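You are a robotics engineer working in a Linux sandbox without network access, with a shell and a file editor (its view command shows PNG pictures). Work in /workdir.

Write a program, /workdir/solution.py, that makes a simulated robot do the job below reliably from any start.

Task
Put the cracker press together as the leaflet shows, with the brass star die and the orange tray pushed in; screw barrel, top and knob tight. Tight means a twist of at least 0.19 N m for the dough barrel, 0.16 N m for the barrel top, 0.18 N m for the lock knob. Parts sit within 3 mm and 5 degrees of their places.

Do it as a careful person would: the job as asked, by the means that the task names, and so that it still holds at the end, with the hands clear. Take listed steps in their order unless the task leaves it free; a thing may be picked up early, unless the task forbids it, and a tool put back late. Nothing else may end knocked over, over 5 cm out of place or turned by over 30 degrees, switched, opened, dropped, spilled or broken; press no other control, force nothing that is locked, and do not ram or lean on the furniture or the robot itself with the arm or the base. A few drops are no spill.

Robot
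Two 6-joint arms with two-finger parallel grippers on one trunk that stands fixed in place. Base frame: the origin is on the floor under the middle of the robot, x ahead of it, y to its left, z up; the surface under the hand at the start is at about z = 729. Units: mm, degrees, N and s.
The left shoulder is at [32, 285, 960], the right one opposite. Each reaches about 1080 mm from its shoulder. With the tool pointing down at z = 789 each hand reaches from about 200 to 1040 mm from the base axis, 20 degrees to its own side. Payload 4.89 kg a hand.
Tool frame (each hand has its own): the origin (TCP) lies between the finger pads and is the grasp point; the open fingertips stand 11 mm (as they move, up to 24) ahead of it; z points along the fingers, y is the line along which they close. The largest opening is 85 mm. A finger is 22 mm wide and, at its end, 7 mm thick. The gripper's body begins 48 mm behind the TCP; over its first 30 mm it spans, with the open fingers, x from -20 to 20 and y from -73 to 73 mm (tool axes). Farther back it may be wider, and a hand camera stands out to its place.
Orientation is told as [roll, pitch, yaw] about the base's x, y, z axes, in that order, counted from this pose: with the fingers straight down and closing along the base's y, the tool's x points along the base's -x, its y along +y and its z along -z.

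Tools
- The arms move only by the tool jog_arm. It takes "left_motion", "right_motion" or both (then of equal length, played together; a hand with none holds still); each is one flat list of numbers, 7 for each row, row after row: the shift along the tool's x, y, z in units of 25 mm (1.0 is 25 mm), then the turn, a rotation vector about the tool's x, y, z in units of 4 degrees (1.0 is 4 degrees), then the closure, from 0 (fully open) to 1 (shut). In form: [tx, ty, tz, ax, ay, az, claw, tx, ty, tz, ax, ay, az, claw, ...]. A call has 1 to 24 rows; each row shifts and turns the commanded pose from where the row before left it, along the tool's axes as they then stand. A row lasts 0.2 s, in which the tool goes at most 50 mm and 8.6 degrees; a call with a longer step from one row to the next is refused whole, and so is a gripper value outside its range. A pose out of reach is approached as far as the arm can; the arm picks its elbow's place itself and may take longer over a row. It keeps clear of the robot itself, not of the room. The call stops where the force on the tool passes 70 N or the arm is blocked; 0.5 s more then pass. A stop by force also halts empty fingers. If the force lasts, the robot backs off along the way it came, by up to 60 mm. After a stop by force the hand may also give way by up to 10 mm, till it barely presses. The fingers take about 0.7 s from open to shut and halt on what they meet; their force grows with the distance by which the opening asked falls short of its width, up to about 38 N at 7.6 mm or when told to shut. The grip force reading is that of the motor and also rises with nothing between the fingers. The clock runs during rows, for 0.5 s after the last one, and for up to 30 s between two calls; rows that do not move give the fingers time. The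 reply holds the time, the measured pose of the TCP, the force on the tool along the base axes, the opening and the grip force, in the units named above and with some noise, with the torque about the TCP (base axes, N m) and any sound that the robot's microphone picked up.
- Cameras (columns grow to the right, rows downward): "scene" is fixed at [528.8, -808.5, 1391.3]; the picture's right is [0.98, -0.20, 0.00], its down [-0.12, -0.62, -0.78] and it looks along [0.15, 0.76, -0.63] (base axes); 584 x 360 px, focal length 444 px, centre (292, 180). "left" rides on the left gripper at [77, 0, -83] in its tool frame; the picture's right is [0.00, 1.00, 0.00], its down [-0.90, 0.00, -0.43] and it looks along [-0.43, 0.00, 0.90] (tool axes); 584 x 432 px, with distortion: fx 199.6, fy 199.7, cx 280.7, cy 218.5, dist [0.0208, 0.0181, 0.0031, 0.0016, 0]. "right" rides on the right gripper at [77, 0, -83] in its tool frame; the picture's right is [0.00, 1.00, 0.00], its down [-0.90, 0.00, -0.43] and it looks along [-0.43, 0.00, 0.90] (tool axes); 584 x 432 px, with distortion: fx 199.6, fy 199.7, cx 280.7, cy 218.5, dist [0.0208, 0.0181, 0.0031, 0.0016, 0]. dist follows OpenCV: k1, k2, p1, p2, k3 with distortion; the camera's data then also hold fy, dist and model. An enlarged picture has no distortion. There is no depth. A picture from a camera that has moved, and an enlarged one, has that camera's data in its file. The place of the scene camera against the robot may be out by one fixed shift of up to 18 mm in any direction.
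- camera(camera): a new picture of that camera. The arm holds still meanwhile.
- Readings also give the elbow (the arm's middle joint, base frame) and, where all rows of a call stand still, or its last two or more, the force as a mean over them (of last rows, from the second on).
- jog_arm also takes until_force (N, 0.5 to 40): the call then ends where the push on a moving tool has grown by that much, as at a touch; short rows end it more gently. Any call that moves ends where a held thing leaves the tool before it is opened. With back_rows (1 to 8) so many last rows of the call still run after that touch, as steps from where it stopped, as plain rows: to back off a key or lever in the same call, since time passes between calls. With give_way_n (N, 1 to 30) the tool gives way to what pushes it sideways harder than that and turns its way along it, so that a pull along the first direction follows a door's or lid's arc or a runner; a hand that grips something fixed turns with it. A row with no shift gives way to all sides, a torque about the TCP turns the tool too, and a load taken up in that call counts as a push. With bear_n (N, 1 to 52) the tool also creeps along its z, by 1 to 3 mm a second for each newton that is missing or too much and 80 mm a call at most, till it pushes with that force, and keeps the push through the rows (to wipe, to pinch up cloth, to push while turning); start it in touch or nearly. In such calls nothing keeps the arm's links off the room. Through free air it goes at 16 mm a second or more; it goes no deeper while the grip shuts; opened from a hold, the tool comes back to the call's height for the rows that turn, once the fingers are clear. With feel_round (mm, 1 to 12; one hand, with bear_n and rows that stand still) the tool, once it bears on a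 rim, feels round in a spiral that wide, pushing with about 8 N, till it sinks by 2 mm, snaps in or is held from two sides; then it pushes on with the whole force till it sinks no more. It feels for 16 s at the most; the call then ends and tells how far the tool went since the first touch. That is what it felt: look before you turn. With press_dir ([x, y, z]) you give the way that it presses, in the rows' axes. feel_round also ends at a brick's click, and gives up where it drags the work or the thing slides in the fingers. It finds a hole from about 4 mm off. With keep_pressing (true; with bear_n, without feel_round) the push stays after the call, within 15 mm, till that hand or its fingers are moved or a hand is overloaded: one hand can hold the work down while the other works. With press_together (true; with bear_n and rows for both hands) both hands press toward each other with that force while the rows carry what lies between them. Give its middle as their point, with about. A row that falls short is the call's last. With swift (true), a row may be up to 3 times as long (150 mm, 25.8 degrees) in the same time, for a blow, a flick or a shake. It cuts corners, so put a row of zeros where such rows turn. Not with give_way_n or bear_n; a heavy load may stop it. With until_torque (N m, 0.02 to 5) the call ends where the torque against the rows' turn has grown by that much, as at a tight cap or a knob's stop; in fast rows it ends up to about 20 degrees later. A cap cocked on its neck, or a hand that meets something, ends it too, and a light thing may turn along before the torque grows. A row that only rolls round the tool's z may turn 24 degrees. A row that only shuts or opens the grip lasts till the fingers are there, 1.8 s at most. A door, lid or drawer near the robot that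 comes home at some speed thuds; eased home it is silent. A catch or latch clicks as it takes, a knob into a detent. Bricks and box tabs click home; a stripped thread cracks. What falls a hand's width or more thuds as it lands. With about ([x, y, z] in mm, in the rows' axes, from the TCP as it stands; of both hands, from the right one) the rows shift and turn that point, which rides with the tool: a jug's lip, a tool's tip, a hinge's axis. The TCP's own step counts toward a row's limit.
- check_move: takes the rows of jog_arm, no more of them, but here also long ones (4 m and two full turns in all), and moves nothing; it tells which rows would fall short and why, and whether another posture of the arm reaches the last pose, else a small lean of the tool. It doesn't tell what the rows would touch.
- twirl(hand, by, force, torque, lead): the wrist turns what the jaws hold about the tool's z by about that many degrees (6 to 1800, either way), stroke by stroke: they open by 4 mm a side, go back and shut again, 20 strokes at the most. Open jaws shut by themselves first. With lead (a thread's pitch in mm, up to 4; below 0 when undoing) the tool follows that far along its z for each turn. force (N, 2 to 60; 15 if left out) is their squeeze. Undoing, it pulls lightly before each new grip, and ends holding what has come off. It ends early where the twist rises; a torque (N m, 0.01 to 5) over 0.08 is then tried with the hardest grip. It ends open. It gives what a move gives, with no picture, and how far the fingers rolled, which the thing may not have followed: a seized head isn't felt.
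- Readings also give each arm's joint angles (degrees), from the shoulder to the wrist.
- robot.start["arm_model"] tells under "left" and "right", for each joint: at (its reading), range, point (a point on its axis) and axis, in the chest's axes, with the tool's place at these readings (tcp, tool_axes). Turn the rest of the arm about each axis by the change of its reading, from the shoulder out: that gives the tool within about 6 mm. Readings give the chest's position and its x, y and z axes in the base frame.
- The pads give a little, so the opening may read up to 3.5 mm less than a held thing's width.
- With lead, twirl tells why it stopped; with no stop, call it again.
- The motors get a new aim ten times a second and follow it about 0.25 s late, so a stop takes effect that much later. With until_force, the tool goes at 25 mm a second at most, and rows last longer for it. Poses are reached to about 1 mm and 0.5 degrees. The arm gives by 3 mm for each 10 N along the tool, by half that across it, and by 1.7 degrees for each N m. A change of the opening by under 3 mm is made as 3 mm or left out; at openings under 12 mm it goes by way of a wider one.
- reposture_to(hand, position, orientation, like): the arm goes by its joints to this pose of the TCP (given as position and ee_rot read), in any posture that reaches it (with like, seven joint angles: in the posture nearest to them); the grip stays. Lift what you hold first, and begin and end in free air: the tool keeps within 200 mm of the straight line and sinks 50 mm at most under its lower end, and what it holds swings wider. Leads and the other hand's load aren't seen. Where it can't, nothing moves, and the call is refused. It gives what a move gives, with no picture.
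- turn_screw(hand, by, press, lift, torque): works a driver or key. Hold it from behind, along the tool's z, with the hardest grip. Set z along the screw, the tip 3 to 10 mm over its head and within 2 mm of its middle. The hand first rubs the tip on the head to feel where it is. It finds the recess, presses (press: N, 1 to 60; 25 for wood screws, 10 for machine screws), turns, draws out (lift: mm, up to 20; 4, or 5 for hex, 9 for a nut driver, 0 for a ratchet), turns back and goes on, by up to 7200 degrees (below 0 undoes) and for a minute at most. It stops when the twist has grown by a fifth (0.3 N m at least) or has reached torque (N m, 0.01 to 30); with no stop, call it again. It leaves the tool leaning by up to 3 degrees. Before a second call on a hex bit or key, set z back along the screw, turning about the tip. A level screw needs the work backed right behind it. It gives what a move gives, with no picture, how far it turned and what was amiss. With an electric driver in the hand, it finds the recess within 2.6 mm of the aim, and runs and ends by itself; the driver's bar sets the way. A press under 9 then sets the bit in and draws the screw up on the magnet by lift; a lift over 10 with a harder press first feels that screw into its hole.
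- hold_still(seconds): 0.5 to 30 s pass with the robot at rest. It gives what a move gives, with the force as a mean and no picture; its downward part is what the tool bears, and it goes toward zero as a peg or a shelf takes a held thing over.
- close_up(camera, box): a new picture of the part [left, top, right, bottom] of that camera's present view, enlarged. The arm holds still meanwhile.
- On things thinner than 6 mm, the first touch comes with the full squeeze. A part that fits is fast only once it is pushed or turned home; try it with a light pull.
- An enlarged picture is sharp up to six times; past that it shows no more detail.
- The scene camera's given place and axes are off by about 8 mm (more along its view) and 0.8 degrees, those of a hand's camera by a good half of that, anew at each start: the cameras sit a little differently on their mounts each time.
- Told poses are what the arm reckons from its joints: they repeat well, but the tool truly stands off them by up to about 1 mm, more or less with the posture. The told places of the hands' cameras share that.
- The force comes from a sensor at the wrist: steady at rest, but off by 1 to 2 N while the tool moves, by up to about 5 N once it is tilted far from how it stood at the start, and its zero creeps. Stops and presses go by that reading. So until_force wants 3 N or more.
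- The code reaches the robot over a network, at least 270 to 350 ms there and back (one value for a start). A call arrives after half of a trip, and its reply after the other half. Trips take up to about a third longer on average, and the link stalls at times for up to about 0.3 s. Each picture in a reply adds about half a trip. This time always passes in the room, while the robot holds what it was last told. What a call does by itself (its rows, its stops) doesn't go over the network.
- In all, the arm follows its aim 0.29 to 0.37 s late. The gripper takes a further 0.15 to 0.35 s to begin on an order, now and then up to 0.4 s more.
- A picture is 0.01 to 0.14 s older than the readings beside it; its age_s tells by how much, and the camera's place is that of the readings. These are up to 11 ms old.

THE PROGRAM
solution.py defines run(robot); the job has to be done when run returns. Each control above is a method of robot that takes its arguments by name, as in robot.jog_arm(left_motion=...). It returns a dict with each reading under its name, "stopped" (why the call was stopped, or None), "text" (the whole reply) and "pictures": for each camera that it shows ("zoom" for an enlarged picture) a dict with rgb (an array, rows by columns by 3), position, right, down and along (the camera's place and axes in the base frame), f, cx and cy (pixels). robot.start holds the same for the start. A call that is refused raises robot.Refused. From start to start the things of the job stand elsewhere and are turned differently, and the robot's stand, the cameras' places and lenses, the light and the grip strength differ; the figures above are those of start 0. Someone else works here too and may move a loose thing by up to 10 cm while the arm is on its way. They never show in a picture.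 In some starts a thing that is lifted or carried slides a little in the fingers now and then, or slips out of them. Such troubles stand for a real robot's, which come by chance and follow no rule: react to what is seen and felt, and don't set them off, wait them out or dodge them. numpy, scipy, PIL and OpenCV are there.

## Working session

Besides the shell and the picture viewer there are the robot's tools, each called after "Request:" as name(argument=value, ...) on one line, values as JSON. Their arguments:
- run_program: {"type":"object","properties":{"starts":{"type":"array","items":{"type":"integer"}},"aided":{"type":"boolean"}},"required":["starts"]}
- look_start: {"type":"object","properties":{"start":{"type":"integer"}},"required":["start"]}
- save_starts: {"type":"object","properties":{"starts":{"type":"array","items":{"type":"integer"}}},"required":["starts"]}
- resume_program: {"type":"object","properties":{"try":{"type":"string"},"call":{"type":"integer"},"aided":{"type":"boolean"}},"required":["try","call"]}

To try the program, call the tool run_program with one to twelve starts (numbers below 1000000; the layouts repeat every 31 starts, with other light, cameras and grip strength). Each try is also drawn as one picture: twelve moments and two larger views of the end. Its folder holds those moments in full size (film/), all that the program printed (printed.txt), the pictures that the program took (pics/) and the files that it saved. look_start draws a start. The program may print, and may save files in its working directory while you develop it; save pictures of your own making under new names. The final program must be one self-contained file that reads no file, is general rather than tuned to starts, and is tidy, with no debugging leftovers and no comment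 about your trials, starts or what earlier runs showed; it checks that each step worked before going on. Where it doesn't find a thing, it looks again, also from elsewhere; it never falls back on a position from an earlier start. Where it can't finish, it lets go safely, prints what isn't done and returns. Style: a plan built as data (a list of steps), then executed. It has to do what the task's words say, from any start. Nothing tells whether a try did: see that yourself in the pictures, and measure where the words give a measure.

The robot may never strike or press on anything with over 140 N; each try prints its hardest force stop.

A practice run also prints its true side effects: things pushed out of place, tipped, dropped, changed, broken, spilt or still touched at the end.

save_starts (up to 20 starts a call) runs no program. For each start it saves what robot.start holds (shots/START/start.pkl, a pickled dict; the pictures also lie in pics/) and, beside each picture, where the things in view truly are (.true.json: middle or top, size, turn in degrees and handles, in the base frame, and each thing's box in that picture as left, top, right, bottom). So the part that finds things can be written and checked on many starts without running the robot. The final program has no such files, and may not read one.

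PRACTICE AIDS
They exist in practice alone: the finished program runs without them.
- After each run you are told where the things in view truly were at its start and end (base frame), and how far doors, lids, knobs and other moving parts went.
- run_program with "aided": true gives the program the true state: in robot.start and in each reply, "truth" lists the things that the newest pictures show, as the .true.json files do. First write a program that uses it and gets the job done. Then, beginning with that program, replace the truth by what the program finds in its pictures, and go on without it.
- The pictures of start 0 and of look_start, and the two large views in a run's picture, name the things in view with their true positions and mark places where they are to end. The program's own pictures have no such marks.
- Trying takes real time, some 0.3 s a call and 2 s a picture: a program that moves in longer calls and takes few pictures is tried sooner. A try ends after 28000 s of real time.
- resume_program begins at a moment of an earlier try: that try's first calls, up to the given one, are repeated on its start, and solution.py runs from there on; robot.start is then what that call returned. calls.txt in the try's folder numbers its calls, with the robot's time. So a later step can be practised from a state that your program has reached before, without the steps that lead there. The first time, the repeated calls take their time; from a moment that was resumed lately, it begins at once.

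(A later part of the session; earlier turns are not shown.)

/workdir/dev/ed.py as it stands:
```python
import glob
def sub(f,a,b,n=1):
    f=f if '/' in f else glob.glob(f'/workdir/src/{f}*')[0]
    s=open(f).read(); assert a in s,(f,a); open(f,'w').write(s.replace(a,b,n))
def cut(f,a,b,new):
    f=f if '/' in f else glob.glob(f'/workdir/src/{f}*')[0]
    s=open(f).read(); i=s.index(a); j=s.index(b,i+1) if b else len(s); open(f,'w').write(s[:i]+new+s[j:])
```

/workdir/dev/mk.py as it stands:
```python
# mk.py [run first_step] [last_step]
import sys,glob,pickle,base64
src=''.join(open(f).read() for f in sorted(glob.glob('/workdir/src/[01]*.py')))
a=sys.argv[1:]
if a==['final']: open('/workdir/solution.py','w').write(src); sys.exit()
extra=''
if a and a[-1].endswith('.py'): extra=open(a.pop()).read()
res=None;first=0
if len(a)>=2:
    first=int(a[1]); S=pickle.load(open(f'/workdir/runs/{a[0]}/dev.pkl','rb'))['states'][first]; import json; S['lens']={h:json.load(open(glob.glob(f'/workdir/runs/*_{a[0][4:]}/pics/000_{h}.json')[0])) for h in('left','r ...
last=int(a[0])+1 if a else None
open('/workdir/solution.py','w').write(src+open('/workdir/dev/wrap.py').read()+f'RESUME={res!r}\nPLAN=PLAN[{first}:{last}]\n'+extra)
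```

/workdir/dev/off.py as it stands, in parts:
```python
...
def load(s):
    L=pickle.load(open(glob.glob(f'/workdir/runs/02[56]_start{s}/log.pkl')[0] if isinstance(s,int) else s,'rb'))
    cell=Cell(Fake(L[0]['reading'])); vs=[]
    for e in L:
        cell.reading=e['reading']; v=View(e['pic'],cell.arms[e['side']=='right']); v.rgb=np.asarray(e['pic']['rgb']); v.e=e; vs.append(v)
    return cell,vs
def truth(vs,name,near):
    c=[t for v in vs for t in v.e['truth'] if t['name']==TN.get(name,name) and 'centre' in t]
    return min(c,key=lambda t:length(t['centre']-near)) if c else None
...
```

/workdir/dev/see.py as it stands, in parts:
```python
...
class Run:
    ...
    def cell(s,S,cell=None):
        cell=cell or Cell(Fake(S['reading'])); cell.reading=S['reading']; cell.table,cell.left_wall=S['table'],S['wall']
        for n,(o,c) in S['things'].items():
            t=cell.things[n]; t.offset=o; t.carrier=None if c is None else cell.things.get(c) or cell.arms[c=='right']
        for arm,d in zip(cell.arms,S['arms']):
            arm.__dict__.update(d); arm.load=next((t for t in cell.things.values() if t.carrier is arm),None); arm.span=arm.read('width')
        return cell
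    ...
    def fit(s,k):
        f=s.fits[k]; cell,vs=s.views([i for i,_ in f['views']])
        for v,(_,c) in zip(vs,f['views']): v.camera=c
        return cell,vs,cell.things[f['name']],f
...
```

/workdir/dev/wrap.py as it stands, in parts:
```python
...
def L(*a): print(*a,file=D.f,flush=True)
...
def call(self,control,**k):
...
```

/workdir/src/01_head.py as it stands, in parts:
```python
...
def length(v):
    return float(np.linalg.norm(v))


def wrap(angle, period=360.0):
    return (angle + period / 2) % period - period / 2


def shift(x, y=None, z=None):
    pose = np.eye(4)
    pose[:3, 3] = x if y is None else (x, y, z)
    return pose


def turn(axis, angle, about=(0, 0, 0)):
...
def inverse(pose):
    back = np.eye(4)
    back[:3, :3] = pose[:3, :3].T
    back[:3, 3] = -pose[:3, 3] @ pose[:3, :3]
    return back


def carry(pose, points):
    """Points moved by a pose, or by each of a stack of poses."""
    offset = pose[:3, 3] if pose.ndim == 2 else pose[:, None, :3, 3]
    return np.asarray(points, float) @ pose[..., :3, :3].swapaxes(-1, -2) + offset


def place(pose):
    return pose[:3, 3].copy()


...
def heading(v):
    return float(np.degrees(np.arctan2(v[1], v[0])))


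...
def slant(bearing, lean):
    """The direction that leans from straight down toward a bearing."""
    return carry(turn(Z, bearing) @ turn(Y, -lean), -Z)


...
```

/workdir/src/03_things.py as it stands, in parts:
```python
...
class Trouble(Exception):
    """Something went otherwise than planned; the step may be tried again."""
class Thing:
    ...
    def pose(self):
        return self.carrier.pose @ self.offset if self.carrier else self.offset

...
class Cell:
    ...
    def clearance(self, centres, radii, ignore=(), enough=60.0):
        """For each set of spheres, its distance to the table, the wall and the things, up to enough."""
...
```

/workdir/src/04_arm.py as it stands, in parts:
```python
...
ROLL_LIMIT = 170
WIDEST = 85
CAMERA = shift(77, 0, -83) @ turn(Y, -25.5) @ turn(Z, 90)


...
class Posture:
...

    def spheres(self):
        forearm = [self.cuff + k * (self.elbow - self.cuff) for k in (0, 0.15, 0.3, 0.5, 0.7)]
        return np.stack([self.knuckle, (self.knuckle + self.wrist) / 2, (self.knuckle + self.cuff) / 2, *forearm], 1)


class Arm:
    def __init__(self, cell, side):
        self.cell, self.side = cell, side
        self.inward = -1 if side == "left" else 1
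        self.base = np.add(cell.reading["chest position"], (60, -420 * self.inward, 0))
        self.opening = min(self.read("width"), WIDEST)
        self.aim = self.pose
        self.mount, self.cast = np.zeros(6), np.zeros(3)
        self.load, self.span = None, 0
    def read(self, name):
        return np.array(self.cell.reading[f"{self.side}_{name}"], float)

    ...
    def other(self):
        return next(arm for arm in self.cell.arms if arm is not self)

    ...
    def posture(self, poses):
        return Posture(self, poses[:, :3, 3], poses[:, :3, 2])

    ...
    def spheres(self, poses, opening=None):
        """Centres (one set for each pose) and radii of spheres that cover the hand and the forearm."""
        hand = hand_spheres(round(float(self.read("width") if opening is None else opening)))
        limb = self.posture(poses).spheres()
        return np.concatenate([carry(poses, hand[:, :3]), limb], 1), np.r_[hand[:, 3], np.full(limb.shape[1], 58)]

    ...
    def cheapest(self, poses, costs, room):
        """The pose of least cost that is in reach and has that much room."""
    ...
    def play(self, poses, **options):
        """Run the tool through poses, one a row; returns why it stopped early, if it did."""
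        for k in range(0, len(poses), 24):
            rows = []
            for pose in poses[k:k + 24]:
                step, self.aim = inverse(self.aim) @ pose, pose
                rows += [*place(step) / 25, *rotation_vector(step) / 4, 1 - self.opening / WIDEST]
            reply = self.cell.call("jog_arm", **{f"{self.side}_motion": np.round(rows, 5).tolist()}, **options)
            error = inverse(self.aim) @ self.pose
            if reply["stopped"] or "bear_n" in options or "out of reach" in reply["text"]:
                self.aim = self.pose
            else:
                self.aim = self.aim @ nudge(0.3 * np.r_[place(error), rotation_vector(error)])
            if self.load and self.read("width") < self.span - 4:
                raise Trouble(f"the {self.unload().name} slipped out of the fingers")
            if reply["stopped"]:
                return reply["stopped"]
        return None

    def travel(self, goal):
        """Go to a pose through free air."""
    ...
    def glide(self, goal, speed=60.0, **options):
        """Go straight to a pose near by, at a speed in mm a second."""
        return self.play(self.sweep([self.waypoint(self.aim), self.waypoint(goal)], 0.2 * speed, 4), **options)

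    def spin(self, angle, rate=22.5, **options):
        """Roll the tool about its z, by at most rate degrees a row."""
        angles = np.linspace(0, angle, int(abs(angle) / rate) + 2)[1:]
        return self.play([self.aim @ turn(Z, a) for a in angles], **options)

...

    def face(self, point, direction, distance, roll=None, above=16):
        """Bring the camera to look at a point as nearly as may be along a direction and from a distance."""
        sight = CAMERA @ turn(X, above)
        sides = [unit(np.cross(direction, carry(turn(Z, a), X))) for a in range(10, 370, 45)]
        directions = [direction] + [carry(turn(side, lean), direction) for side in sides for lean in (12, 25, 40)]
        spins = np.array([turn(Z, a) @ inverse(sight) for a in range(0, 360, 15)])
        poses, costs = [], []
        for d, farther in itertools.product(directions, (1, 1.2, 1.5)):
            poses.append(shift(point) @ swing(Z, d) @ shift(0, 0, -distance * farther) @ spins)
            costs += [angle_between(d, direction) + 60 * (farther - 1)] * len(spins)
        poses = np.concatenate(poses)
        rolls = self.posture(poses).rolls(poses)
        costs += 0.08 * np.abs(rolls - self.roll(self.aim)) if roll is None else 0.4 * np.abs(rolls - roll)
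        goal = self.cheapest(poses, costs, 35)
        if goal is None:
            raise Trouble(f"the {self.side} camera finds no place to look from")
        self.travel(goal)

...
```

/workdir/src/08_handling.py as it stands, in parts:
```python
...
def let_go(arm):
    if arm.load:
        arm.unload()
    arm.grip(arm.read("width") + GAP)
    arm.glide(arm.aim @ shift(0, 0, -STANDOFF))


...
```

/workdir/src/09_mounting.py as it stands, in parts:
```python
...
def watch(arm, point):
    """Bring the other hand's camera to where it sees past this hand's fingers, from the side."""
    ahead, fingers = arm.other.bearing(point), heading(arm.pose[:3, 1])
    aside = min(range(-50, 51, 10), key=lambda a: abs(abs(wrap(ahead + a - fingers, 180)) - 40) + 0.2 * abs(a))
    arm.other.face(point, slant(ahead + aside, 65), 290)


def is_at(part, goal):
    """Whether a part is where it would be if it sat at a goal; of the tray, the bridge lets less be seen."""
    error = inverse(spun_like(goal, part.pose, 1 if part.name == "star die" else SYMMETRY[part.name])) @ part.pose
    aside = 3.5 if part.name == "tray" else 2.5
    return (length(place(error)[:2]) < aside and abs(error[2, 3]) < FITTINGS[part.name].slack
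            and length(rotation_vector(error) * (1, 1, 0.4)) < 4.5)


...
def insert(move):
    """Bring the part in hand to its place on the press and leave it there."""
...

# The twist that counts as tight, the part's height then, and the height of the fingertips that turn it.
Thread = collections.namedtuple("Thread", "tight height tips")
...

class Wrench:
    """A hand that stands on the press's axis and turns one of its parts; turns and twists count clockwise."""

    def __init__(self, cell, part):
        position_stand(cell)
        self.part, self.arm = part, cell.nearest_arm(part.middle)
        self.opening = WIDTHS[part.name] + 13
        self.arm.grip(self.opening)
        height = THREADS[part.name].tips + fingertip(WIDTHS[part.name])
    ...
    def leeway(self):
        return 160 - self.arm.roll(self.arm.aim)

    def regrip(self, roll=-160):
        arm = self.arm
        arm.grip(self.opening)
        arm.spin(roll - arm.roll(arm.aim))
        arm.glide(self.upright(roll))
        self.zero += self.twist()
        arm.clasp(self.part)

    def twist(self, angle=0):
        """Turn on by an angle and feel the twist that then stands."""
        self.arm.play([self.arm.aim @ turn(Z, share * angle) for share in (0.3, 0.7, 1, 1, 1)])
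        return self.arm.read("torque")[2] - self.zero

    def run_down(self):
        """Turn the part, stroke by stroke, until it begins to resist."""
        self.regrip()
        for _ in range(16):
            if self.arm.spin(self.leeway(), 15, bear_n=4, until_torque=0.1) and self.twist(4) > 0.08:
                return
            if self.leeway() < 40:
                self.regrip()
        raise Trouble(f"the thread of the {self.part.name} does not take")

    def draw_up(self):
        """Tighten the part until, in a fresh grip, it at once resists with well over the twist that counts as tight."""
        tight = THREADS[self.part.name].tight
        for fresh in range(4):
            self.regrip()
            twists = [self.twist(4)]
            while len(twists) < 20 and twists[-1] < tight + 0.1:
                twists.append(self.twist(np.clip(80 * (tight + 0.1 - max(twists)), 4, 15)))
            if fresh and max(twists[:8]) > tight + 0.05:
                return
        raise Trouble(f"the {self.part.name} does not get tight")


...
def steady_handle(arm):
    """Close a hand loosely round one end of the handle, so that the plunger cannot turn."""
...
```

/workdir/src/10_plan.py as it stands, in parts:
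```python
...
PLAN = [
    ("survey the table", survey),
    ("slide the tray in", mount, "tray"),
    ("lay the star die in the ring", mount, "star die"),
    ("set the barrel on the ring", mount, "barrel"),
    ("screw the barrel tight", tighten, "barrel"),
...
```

```bash
cd /workdir && grep '^372 ' runs/034_start2/log.txt | cut -c100-; grep -c 'out of reach' runs/03*/log.txt | tr '\n' ' '; python - <<'E'
import pickle
D=pickle.load(open('/workdir/runs/034_start2/dev.pkl','rb'))
for v in D['views']:
    if v['state']['n']==369: r=v['state']['reading']; print({k:r[k] for k in r if 'pos' in k or 'rot' in k or 'joint' in k})
E
cat > tmp/t.py <<'E'
__name__='x'
exec(open('/workdir/dev/see.py').read())
R=Run('034_start2'); cell,vs,th,f=R.fit(31)
a=cell.arms[1]; print(a.clearance(np.array([shift(0,0,-d)@a.pose for d in (0,17,40,70)]),ignore=list(cell.things.values())))
E
python tmp/t.py
```

```text
4 right hand out of reach, approached as far as the arm can: row 1 (row 1: the arm would meet the other arm; short by 11.0 mm and 0.0 degrees)
runs/030_start14/log.txt:0 runs/030_start2/log.txt:0 runs/030_start3/log.txt:0 runs/030_start7/log.txt:0 runs/031_start14/log.txt:0 runs/032_start14/log.txt:0 runs/033_start14/log.txt:0 runs/034_start2/log.txt:27 {'left_position': [521.3, -115.8, 1089.0], 'left_ee_rot': [56.8, -24.2, -63.4], 'left_joint angles': [53.9, 26.9, 0.0, 91.7, 154.3, 142.1, -14.1], 'right_position': [682.0, -55.0, 996.5], 'right_ee_rot': [0.3, 0.2, 133.2], 'right_joint angles': [19.8, 32.1, 0.0, 69.8, 101.8, 90.3, -113.4], "right joints allow a turn about the tool's z of": [280.0, -60.0], 'chest position': [0.0, -0.0, 960.0]}
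[56.09 46.01 32.75 16.65]
```

```bash
cd /workdir && cat > tmp/t.py <<'E'
__name__='x'
exec(open('/workdir/dev/see.py').read())
R=Run('034_start2'); cell,vs,th,f=R.fit(31)
l,r=cell.arms
def kinds(n): return ['finger']*(n-22)+['palm']*5+['flange']*3+['wrist']*2+['back']*2+['bracket','camera','knuckle','link','k-cuff','cuff']+['forearm']*4
def pairs(pl,pr,ol=None,orr=None):
    a,ra=l.spheres(pl[None],ol); b,rb=r.spheres(pr[None],orr); d=cdist(a[0],b[0])-ra[:,None]-rb; K=kinds(len(ra)); o={}
    for i,j in zip(*np.unravel_index(np.argsort(d,None),d.shape)): o.setdefault((K[i],K[j]),round(d[i,j]))
    return list(o.items())[:9]
print(pairs(l.pose,shift(0,0,-16)@r.pose)); print(l.pose[:3,2],place(l.pose@CAMERA),(l.pose@CAMERA)[:3,2],l.posture(l.pose[None]).wrist, place(r.pose@CAMERA))
E
python tmp/t.py; sed -n '/^== 6/,/^372/p' runs/034_start2/log.txt | grep ' l face' | cut -c1-100
```

```text
[(('finger', 'knuckle'), 47), (('back', 'forearm'), 66), (('wrist', 'forearm'), 69), (('palm', 'knuckle'), 69), (('finger', 'k-cuff'), 72), (('finger', 'finger'), 81), (('flange', 'forearm'), 81), (('back', 'knuckle'), 83), (('back', 'k-cuff'), 85)]
[ 0.85  0.17 -0.5 ] [ 419.41  -67.44 1098.89] [ 0.94 -0.19 -0.27] [[ 315.91 -157.9  1209.87]] [ 734.83 -110.62 1079.77]
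364 963s l face.travel 21 [ 521.3 -116.   354.9] [ 56.8 -24.2 -63.4] F [ 1.1 -1.3  2.5] Tz 0.17 w 25
```

```bash
cd /workdir && cat >> tmp/t.py <<'E'
import re
best={}
for run in ['028_start0','028_start15','030_start14','030_start2','030_start3','030_start7','032_start14','034_start2']:
    R=Run(run); table=R.D['views'][-1]['state']['table']; P={}
    for line in open(f'/workdir/runs/{run}/log.txt'):
        m=re.match(r'(\d+) \d+s (\w) (\S+) \d+ \[(.*?)\] \[(.*?)\] F \[(.*?)\] Tz (\S+) w (\S+)',line)
        if not m or (run=='034_start2' and 368<int(m[1])<420): continue
        p=shift(np.array(m[4].split(),float)+(0,0,table)); p[:3,:3]=Rotation.from_euler('xyz',np.array(m[5].split(),float),degrees=True).as_matrix(); P[m[2]]=p@turn(Y,180),min(85,max(11,float(m[8])))
        if len(P)==2 and length(place(P['l'][0])-place(P['r'][0]))<400:
            a,ra=l.spheres(P['l'][0][None],P['l'][1]); b,rb=r.spheres(P['r'][0][None],P['r'][1]); d=cdist(a[0],b[0])-ra[:,None]-rb; K=kinds(len(ra))
            for i,j in zip(*np.nonzero(d<100)):
                k=tuple(sorted((K[i],K[j])))
                if d[i,j]<best.get(k,(999,))[0]: best[k]=(round(d[i,j]),m[3][:6])
print(*[f'{a}-{b} {v[0]} {v[1]};' for (a,b),v in sorted(best.items(),key=lambda kv:kv[1])])
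E
python tmp/t.py | tail -1
```

```text
finger-finger 10 regrip; back-camera 14 run_do; finger-flange 29 insert; finger-palm 29 let_go; back-knuckle 32 let_go; back-finger 35 regrip; finger-link 36 insert; finger-knuckle 42 lower.; camera-finger 43 let_go; bracket-finger 44 let_go; camera-palm 45 run_do; finger-wrist 47 insert; back-back 47 run_do; camera-flange 48 run_do; back-bracket 54 run_do; knuckle-palm 57 let_go; back-link 57 slide_; back-palm 63 clasp.; flange-knuckle 67 slide_; back-forearm 68 insert; forearm-wrist 70 insert; link-palm 70 lower.; back-wrist 71 lower.; palm-wrist 73 insert; finger-k-cuff 75 insert; back-flange 76 face.t; flange-palm 78 let_go; palm-palm 79 regrip; flange-forearm 83 insert; bracket-palm 84 run_do; back-k-cuff 87 insert; bracket-flange 88 run_do; flange-link 89 face.t; k-cuff-palm 91 insert; flange-wrist 94 face.t; forearm-palm 95 insert;
```

```bash
cd /workdir && cat > tmp/t.py <<'E'
__name__='x'
exec(open('/workdir/dev/see.py').read())
import re
R=Run('034_start2'); cell,vs,th,f=R.fit(31)
l,r=cell.arms
def segs(a,p):
    P=a.posture(p[None]); return np.linspace(P.elbow[0],P.wrist[0],40),np.linspace(P.wrist[0],carry(p,(0,0,-100)),10)
def dist(pl,pr):
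    (a,b),(c,d)=segs(l,pl),segs(r,pr); return round(min(cdist(a,c).min(),cdist(a,d).min(),cdist(b,c).min()))
print(dist(l.pose,r.pose),dist(l.pose,shift(0,0,-16)@r.pose))
out=[]
for run in ['028_start0','028_start15','030_start14','030_start2','030_start3','030_start7','032_start14','034_start2','033_start14']:
    table=734; P={}
    for line in open(f'/workdir/runs/{run}/log.txt'):
        m=re.match(r'(\d+) \d+s (\w) (\S+) \d+ \[(.*?)\] \[(.*?)\] F \[(.*?)\] Tz (\S+) w (\S+)',line)
        if not m or (run=='034_start2' and 364<int(m[1])<420): continue
        p=shift(np.array(m[4].split(),float)+(0,0,table)); p[:3,:3]=Rotation.from_euler('xyz',np.array(m[5].split(),float),degrees=True).as_matrix(); P[m[2]]=p@turn(Y,180)
        if len(P)==2: out.append((dist(P['l'],P['r']),run,m[1],m[3]))
print(sorted(out)[:6])
E
python tmp/t.py; grep -m2 -B1 '!!' runs/033_start14/log.txt | cut -c1-330
```

```text
151 146
[(148, '034_start2', '420', 'insert.lower'), (151, '034_start2', '423', 'withdraw.glide'), (156, '034_start2', '364', 'face.travel'), (173, '030_start3', '199', 'lower.glide'), (173, '030_start3', '200', 'insert.lower'), (173, '030_start3', '203', 'let_go.grip')]
369 950s l park.travel 5 [362.5 564.  394.6] [-12.1   9.2  -7.3] F [-1.6 -0.5  0.4] Tz 0.02 w 25.6  
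!! the left arm did not get through: it fell short
--
374 968s l park.travel 5 [409.3 436.6 361.3] [-2.8  2.4 -1.4] F [-0.8 -0.2  0.2] Tz 0.0 w 38.4  
!! the left arm did not get through: it fell short
```

```bash
cd /workdir && python - <<'E'
import sys; sys.path.insert(0,'dev')
from ed import *
cut('04','    def spheres(self):','class Arm','''    def spheres(self):
        """Centres of spheres that cover the wrist and the forearm, and last the room that the robot keeps round them."""
        wrist = [self.knuckle, (self.knuckle + self.wrist) / 2, (self.knuckle + self.cuff) / 2]
        forearm = [self.cuff + k * (self.elbow - self.cuff) for k in (0, 0.15, 0.3, 0.5, 0.7)]
        return np.stack(wrist + forearm + [self.wrist + k * (self.elbow - self.wrist) for k in (0.25, 0.45, 0.65)], 1)


''')
sub('04','WIDEST = 85\n','WIDEST = 85\nLIMB_RADII = (58,) * 8 + (100,) * 3\n')
sub('04','np.r_[hand[:, 3], np.full(limb.shape[1], 58)]','np.r_[hand[:, 3], LIMB_RADII]')
sub('04','''            if reply["stopped"] or "bear_n" in options or "out of reach" in reply["text"]:
''','''            hindered = "out of reach" in reply["text"]
            if reply["stopped"] or hindered or "bear_n" in options:
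''')
sub('04','''                return reply["stopped"]
''','''                return reply["stopped"]
            if hindered and length(place(error)) > 8:
                raise Trouble(f"the {self.side} arm fell short of its aim")
''')
sub('04','def face(self, point, direction, distance, roll=None, above=16):','def face(self, point, direction, distance, roll=None, room=35):')
sub('04','turn(X, above)','turn(X, 16)')
sub('04','self.cheapest(poses, costs, 35)','self.cheapest(poses, costs, room)')
cut('09','    ahead, fingers =','def is_at','''    bearings = arm.other.bearing(point) + arm.other.inward * np.arange(-20, 51, 10)
    awkward = np.abs(np.abs(wrap(bearings - heading(arm.pose[:3, 1]), 180)) - 40)
    bearing = bearings[np.argmin(awkward + arm.cell.chance.uniform(0, 15, len(bearings)))]
    arm.other.face(point, slant(bearing, 65), 290, room=50)


''')
cut('09','# The twist that counts','class Wrench','''# For each screwed part: the twist that counts as tight and the one to aim for, the degrees that it turns for each
# N m as it draws up, its height then, and the height of the fingertips that turn it.
Thread = collections.namedtuple("Thread", "tight aim give height tips")
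THREADS = {
    "barrel": Thread(0.19, 0.29, 100, 81.4, 146),
    "top": Thread(0.16, 0.4, 100, 169.4, 172),
    "knob": Thread(0.18, 0.33, 600, 221, 225.5),
}


''')
sub('09','''            if self.arm.spin(self.leeway(), 15, bear_n=4, until_torque=0.1) and self.twist(4) > 0.08:
                return''','''            stopped = self.arm.spin(self.leeway(), 15, bear_n=4, until_torque=0.1)
            if stopped and any(self.twist(5) > 0.08 for _ in range(7) if self.leeway() > 0):
                return''')
cut('09','        tight = THREADS[self','        raise Trouble(f"the {self.part.name} does not get','''        thread = THREADS[self.part.name]
        for fresh in range(4):
            self.regrip()
            twists = [self.twist(2.5)]
            while len(twists) < 24 and twists[-1] < thread.aim:
                twists.append(self.twist(np.clip(thread.give / 3 * (thread.tight + 0.1 - max(twists)), 2.5, 12)))
            if fresh and max(twists) > thread.tight + 0.06:
                return
''')
E
cat > tmp/x.py <<'E'

def T(cell,tag):
    cell.call('camera',camera='scene')
    return tag+'{'+' '.join(f"{n.split()[-1][:2]}{t['yaw']:.0f}" for n,t in D.truth.items() if t['n']==D.n and n in ('plunger','plunger handle','lock knob'))+'}'
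def ramp(w,n,step,stop=9,every=99,**k):
    o=[]
    for i in range(n):
        if k: w.arm.play([w.arm.aim@turn(Z,s*step) for s in (0,0,.3,.7,1,1,1)],**k); t=w.arm.read('torque')[2]-w.zero
        else: t=w.twist(step)
        o.append(f'{t:.2f}'+(T(w.arm.cell,'') if i%every==every-1 or abs(t)>stop or i==n-1 else ''))
        if abs(t)>stop: break
    return ' '.join(o)
def knob_exp(cell):
    w=Wrench(cell,cell.things['knob']); h=w.arm.other; steady_handle(h); L('XX',T(cell,'start'))
    w.run_down(); L('XX',T(cell,'down'),w.leeway()); w.arm.spin(-18,6); L('XX',T(cell,'back18'))
    w.arm.spin(-12,6); w.regrip(-60); L('XX',T(cell,'back12+regrip'))
    w.arm.play([w.arm.aim]*6,bear_n=11); L('XX bear',ramp(w,12,5,0.15,every=3,bear_n=11),w.arm.pose[2,3]-w.centre[2])
    w.arm.spin(-30,6); L('XX',T(cell,'back30'))
    keep=h.aim; h.play([h.aim]*8,bear_n=6,press_dir=[0,0,1],keep_pressing=True); L('XX press',place(inverse(keep)@h.pose),h.read('ft_force'),ramp(w,12,5,0.15,every=3))
    h.glide(keep)
    for k in range(3):
        w.regrip(); L('XX',T(cell,'regrip'),ramp(w,20,8 if k<2 else 3,0.33,every=7))
    L('XX undo',ramp(w,6,-4,0.1,every=2))
    let_go(w.arm); let_go(h); L('XX',T(cell,'end'))
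PLAN[11]=(PLAN[11][0],knob_exp)
E
python dev/mk.py tmp/x.py; python dev/p1.py 5 | cut -c1-200
```

```text
5 slide [-55.   0.] -15 c2 | (1s) d=[860, 750] | tray r38/28 | star die r0/7 | barrel r45/21 | plunger l15/8 | top r0/7 | handle r0/7 | knob r0/6 2s
```

Request:
run_program(starts=[8,9,6], aided=true)

```text
start 8: the program ran to its end; ended at 1560 s after 599 calls; force stops 0; side effects: none; picture: runs/035_start8/film.png
truly, at the start (base frame, mm): press stand middle [837.0, 236.0, 771.0], turned -169.0 degrees; catch tray middle [721.0, 505.0, 742.0], turned -105.0 degrees; star die middle [835.0, 452.0, 738.0], turned -178.0 degrees; plunger middle [646.0, 222.0, 736.0], turned 1.0 degrees; plunger handle middle [744.0, 46.0, 741.0], turned 16.0 degrees; dough barrel middle [922.0, 14.0, 754.0], turned 41.0 degrees; barrel top middle [630.0, 100.0, 740.0], turned -87.0 degrees; lock knob middle [695.0, -97.0, 741.0], turned -39.0 degrees; ribbon die middle [599.0, 458.0, 739.0], turned -58.0 degrees; press parts board middle [694.0, 425.0, 729.0], turned -83.0 degrees; press parts board middle [775.0, 10.0, 729.0], turned -80.0 degrees; brown mailer left inner wall middle [767.0, -311.0, 726.0], turned to 0.0 degrees (shut 90.0, open 0.0); brown mailer left front ear middle [688.0, -383.0, 726.0], turned to -0.0 degrees (shut 90.0, open 0.0); brown mailer left wall top middle [771.0, -341.0, 726.0], turned to 0.0 degrees (shut 90.0, open 0.0)
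truly, at the end (base frame, mm): press stand middle [837.0, 236.0, 771.0], turned -169.0 degrees; catch tray middle [837.0, 236.0, 746.0], turned -168.0 degrees; star die middle [841.0, 217.0, 819.0], turned -108.0 degrees; plunger middle [841.0, 216.0, 891.0], turned -80.0 degrees; plunger handle middle [694.0, 427.0, 741.0], turned 90.0 degrees; dough barrel middle [841.0, 216.0, 856.0], turned -113.0 degrees; barrel top middle [841.0, 216.0, 905.0], turned -28.0 degrees; lock knob middle [695.0, -97.0, 741.0], turned -39.0 degrees; ribbon die middle [599.0, 458.0, 739.0], turned -58.0 degrees; brown mailer left front ear middle [688.0, -383.0, 726.0], turned to -0.0 degrees (shut 90.0, open 0.0); press parts board middle [694.0, 425.0, 729.0], turned -83.0 degrees
truly, parts that move: brown mailer left inner wall turns from 90 (shut) to 0 (open) degrees: 0 at the start, 0 to 0 on the way, 0 at the end; brown mailer left front ear turns from 90 (shut) to 0 (open) degrees: -0 at the start, -0 to -0 on the way, -0 at the end; brown mailer left wall top turns from 90 (shut) to 0 (open) degrees: 0 at the start, 0 to 0 on the way, 0 at the end; brown mailer left outer wall turns from 90 (shut) to 0 (open) degrees: 0 at the start, 0 to 0 on the way, 0 at the end; brown mailer front wall turns from 90 (shut) to 0 (open) degrees: 0 at the start, 0 to 0 on the way, 0 at the end; brown mailer left back ear turns from 90 (shut) to 0 (open) degrees: 0 at the start, 0 to 0 on the way, 0 at the end; brown mailer left lid wing turns from 90 (shut) to 0 (open) degrees: 0 at the start, 0 to 0 on the way, 0 at the end
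set the top on the barrel: the top is no longer where it was
put the handle on the shank: the handle has slid in the fingers
put the handle on the shank: the handle has slid in the fingers
put the handle on the shank: the handle has slid in the fingers
put the handle on the shank: the handle has slid in the fingers
put the handle on the shank: the handle has slid in the fingers
put the handle on the shank: the handle has slid in the fingers
Not done: put the handle on the shank; set the knob on the stud; screw the knob tight; turn the handle along the bridge

start 9: the program ran to its end; ended at 1454 s after 591 calls; force stops 0; side effects: none; picture: runs/035_start9/film.png
truly, at the start (base frame, mm): press stand middle [734.0, -44.0, 768.0], turned -100.0 degrees; catch tray middle [859.0, 290.0, 739.0], turned -153.0 degrees; star die middle [731.0, 166.0, 737.0], turned 158.0 degrees; plunger middle [849.0, 161.0, 796.0], turned -176.0 degrees; plunger handle middle [697.0, -249.0, 738.0], turned -51.0 degrees; dough barrel middle [887.0, -174.0, 752.0], turned -164.0 degrees; barrel top middle [809.0, -271.0, 741.0], turned 56.0 degrees; lock knob middle [735.0, -346.0, 739.0], turned -65.0 degrees; ribbon die middle [741.0, 237.0, 737.0], turned -65.0 degrees; press parts board middle [831.0, 192.0, 726.0], turned -90.0 degrees; brown mailer left inner wall middle [755.0, -562.0, 724.0], turned to 0.0 degrees (shut 90.0, open 0.0); brown mailer left wall top middle [754.0, -592.0, 724.0], turned to 0.0 degrees (shut 90.0, open 0.0); press parts board middle [812.0, -252.0, 726.0], turned -94.0 degrees; brown mailer left front ear middle [667.0, -624.0, 724.0], turned to -0.0 degrees (shut 90.0, open 0.0); brown mailer left outer wall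 middle [754.0, -622.0, 724.0], turned to 0.0 degrees (shut 90.0, open 0.0); brown mailer left back ear middle [841.0, -625.0, 724.0], turned to 0.0 degrees (shut 90.0, open 0.0)
truly, at the end (base frame, mm): press stand middle [734.0, -44.0, 768.0], turned -100.0 degrees; catch tray middle [735.0, -44.0, 743.0], turned -100.0 degrees; star die middle [753.0, -48.0, 817.0], turned -161.0 degrees; plunger middle [753.0, -48.0, 889.0], turned -110.0 degrees; plunger handle middle [753.0, -47.0, 935.0], turned 79.0 degrees; dough barrel middle [753.0, -48.0, 853.0], turned -151.0 degrees; barrel top middle [753.0, -48.0, 902.0], turned -119.0 degrees; lock knob middle [753.0, -48.0, 952.0], turned -52.0 degrees
truly, parts that move: brown mailer left inner wall turns from 90 (shut) to 0 (open) degrees: 0 at the start, 0 to 0 on the way, 0 at the end; brown mailer left wall top turns from 90 (shut) to 0 (open) degrees: 0 at the start, 0 to 0 on the way, 0 at the end; brown mailer left front ear turns from 90 (shut) to 0 (open) degrees: -0 at the start, -0 to -0 on the way, -0 at the end; brown mailer left outer wall turns from 90 (shut) to 0 (open) degrees: 0 at the start, 0 to 0 on the way, 0 at the end; brown mailer left back ear turns from 90 (shut) to 0 (open) degrees: 0 at the start, 0 to 0 on the way, 0 at the end; brown mailer left lid wing turns from 90 (shut) to 0 (open) degrees: 0 at the start, 0 to 0 on the way, 0 at the end; brown mailer back wall turns from 90 (shut) to 0 (open) degrees: -0 at the start, -0 to -0 on the way, -0 at the end; brown mailer front wall turns from 90 (shut) to 0 (open) degrees: 0 at the start, 0 to 0 on the way, 0 at the end
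The press is assembled.

start 6: the program ran to its end; ended at 1653 s after 723 calls; force stops 0; side effects: none; picture: runs/035_start6/film.png
truly, at the start (base frame, mm): press stand middle [806.0, -87.0, 770.0], turned -86.0 degrees; catch tray middle [913.0, 239.0, 739.0], turned 68.0 degrees; star die middle [616.0, 122.0, 738.0], turned 53.0 degrees; plunger middle [911.0, 149.0, 798.0], turned 105.0 degrees; plunger handle middle [582.0, -344.0, 740.0], turned 178.0 degrees; dough barrel middle [725.0, -274.0, 758.0], turned 48.0 degrees; barrel top middle [839.0, -355.0, 743.0], turned 22.0 degrees; lock knob middle [673.0, -392.0, 741.0], turned -96.0 degrees; ribbon die middle [704.0, 229.0, 739.0], turned -81.0 degrees; press parts board middle [778.0, 160.0, 728.0], turned -106.0 degrees; brown mailer left inner wall middle [651.0, -590.0, 726.0], turned to 0.0 degrees (shut 90.0, open 0.0); press parts board middle [702.0, -303.0, 728.0], turned -101.0 degrees; brown mailer left front ear middle [558.0, -643.0, 726.0], turned to -0.0 degrees (shut 90.0, open 0.0); brown mailer left wall top middle [648.0, -619.0, 726.0], turned to 0.0 degrees (shut 90.0, open 0.0); brown mailer left outer wall middle [645.0, -649.0, 726.0], turned to 0.0 degrees (shut 90.0, open 0.0)
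truly, at the end (base frame, mm): press stand middle [807.0, -87.0, 770.0], turned -85.0 degrees; catch tray middle [807.0, -88.0, 745.0], turned 94.0 degrees; star die middle [827.0, -85.0, 819.0], turned -146.0 degrees; plunger middle [826.0, -85.0, 891.0], turned 159.0 degrees; plunger handle middle [826.0, -85.0, 937.0], turned 161.0 degrees; dough barrel middle [827.0, -85.0, 855.0], turned 163.0 degrees; barrel top middle [827.0, -85.0, 904.0], turned 49.0 degrees; lock knob middle [826.0, -85.0, 954.0], turned 97.0 degrees; press parts board middle [702.0, -303.0, 728.0], turned -101.0 degrees; press leaflet middle [1051.0, -213.0, 857.0], turned -88.0 degrees; press parts board middle [778.0, 160.0, 728.0], turned -106.0 degrees
truly, parts that move: brown mailer left inner wall turns from 90 (shut) to 0 (open) degrees: 0 at the start, 0 to 0 on the way, 0 at the end; brown mailer left front ear turns from 90 (shut) to 0 (open) degrees: -0 at the start, -0 to -0 on the way, -0 at the end; brown mailer left wall top turns from 90 (shut) to 0 (open) degrees: 0 at the start, 0 to 0 on the way, 0 at the end; brown mailer left outer wall turns from 90 (shut) to 0 (open) degrees: 0 at the start, 0 to 0 on the way, 0 at the end; brown mailer left back ear turns from 90 (shut) to 0 (open) degrees: 0 at the start, 0 to 0 on the way, 0 at the end; brown mailer left lid wing turns from 90 (shut) to 0 (open) degrees: 0 at the start, 0 to 0 on the way, 0 at the end; brown mailer lid turns from 90 (shut) to 0 (open) degrees: -0 at the start, -0 to -0 on the way, -0 at the end; brown mailer front wall turns from 90 (shut) to 0 (open) degrees: 0 at the start, 0 to 0 on the way, 0 at the end
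screw the knob tight: the fingers did not close squarely on the knob
turn the handle along the bridge: the handle does not turn into line with the bridge
ABORT
```

```bash
cd /workdir; for s in 8 9 6; do echo == $s; grep 'XX\|!!' runs/035_start$s/log.txt | sed 's/ 0\./ ./g; s/-0\./-./g'; done
```

```text
== 8
!! the top is no longer where it was
!! the handle has slid in the fingers
!! the handle has slid in the fingers
!! the handle has slid in the fingers
!! the handle has slid in the fingers
!! the handle has slid in the fingers
!! the handle has slid in the fingers
!! None
== 9
XX start{pl-85 ha95 kn100}
XX down{pl-96 ha92 kn85} 64.03334381268867
XX back18{pl-90 ha98 kn103}
XX back12+regrip{pl-90 ha97 kn114}
XX bear .03 .02 .03{pl-94 ha93 kn99} .06 .05 .09{pl-95 ha92 kn85} .09 .11 .11{pl-95 ha92 kn70} .12 .12 .15{pl-96 ha92 kn55} .21799100799796634
XX back30{pl-90 ha98 kn85}
XX press [0.5 .5 4.8] [-.2  2.4  1.6] .05 .10 .10{pl-96 ha92 kn70} .11 .12 .13{pl-96 ha92 kn56} .13 .14 .17{pl-96 ha92 kn42}
XX regrip{pl-91 ha97 kn47} .17 .16 .20 .24 .24 .29 .30{pl-97 ha91 kn-8} .30 .33 .36{pl-98 ha90 kn-32}
XX regrip{pl-96 ha92 kn-30} .28 .32 .36{pl-99 ha90 kn-40}
XX regrip{pl-96 ha93 kn-37} .23 .37{pl-99 ha90 kn-42}
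XX undo -.01 -.03{pl-91 ha98 kn-34} -.29{pl-89 ha100 kn-32}
XX end{pl-91 ha97 kn-34}
!! None
== 6
XX start{pl109 ha109 kn171}
XX down{pl97 ha104 kn170} 65.89241440528787
XX back18{pl103 ha111 kn-172}
XX back12+regrip{pl114 ha109 kn-160}
XX bear .01 .00 .02{pl113 ha108 kn-174} .02 .02 .03{pl110 ha106 kn178} .05 .08 .08{pl110 ha106 kn164} .09 .10 .11{pl109 ha105 kn149} -3.321068979519282
XX back30{pl116 ha111 kn179}
XX press [ .3  .1 19.7] [-.3 -3.1  2.4] .01 .05 .06{pl109 ha104 kn164} .09 .09 .13{pl108 ha104 kn149} .13 .11 .13{pl107 ha103 kn135} .14 .12 .14{pl107 ha103 kn120}
!! the fingers did not close squarely on the knob
XX start{pl163 ha160 kn174}
XX down{pl151 ha148 kn162} 291.944505557292
XX back18{pl169 ha166 kn179}
XX back12+regrip{pl-179 ha178 kn-169}
XX bear .01 .02 .02{pl166 ha163 kn176} .01 .02 .12{pl153 ha149 kn163} .12 .08 .05{pl153 ha150 kn163} .15{pl152 ha149 kn160} -3.6572218390657554
XX back30{pl-179 ha178 kn-170}
XX press [ .3  1.  20.6] [ .  -2.2  2.4] .16{pl179 ha177 kn-175}
XX regrip{pl-114 ha-117 kn-109} .03 .02 .01 .03 .02 .02 .02{pl-170 ha-173 kn-165} .02 .01 .00 .03 .20 .24 .30{pl140 ha137 kn144} .23 .15 .23 .30 .23 .16{pl142 ha140 kn147}
XX regrip{pl159 ha157 kn163} .18 .18 .20 .21 .24 .24 .25{pl139 ha137 kn108} .23 .15 .18 .27 .30 .25 .20{pl139 ha138 kn95} .15 .22 .27 .20 .13 .20{pl139 ha138 kn92}
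XX regrip{pl157 ha157 kn110} .03 .13 .17 .21 .19 .19 .17{pl141 ha142 kn93} .16 .05 .13 .17 .18 .17 .21{pl137 ha138 kn88} .28 .33 .32 .32 .32 .33{pl135 ha136 kn73}
XX undo .16{pl139 ha141 kn77}
XX end{pl159 ha161 kn97}
!! the handle does not turn into line with the bridge
```

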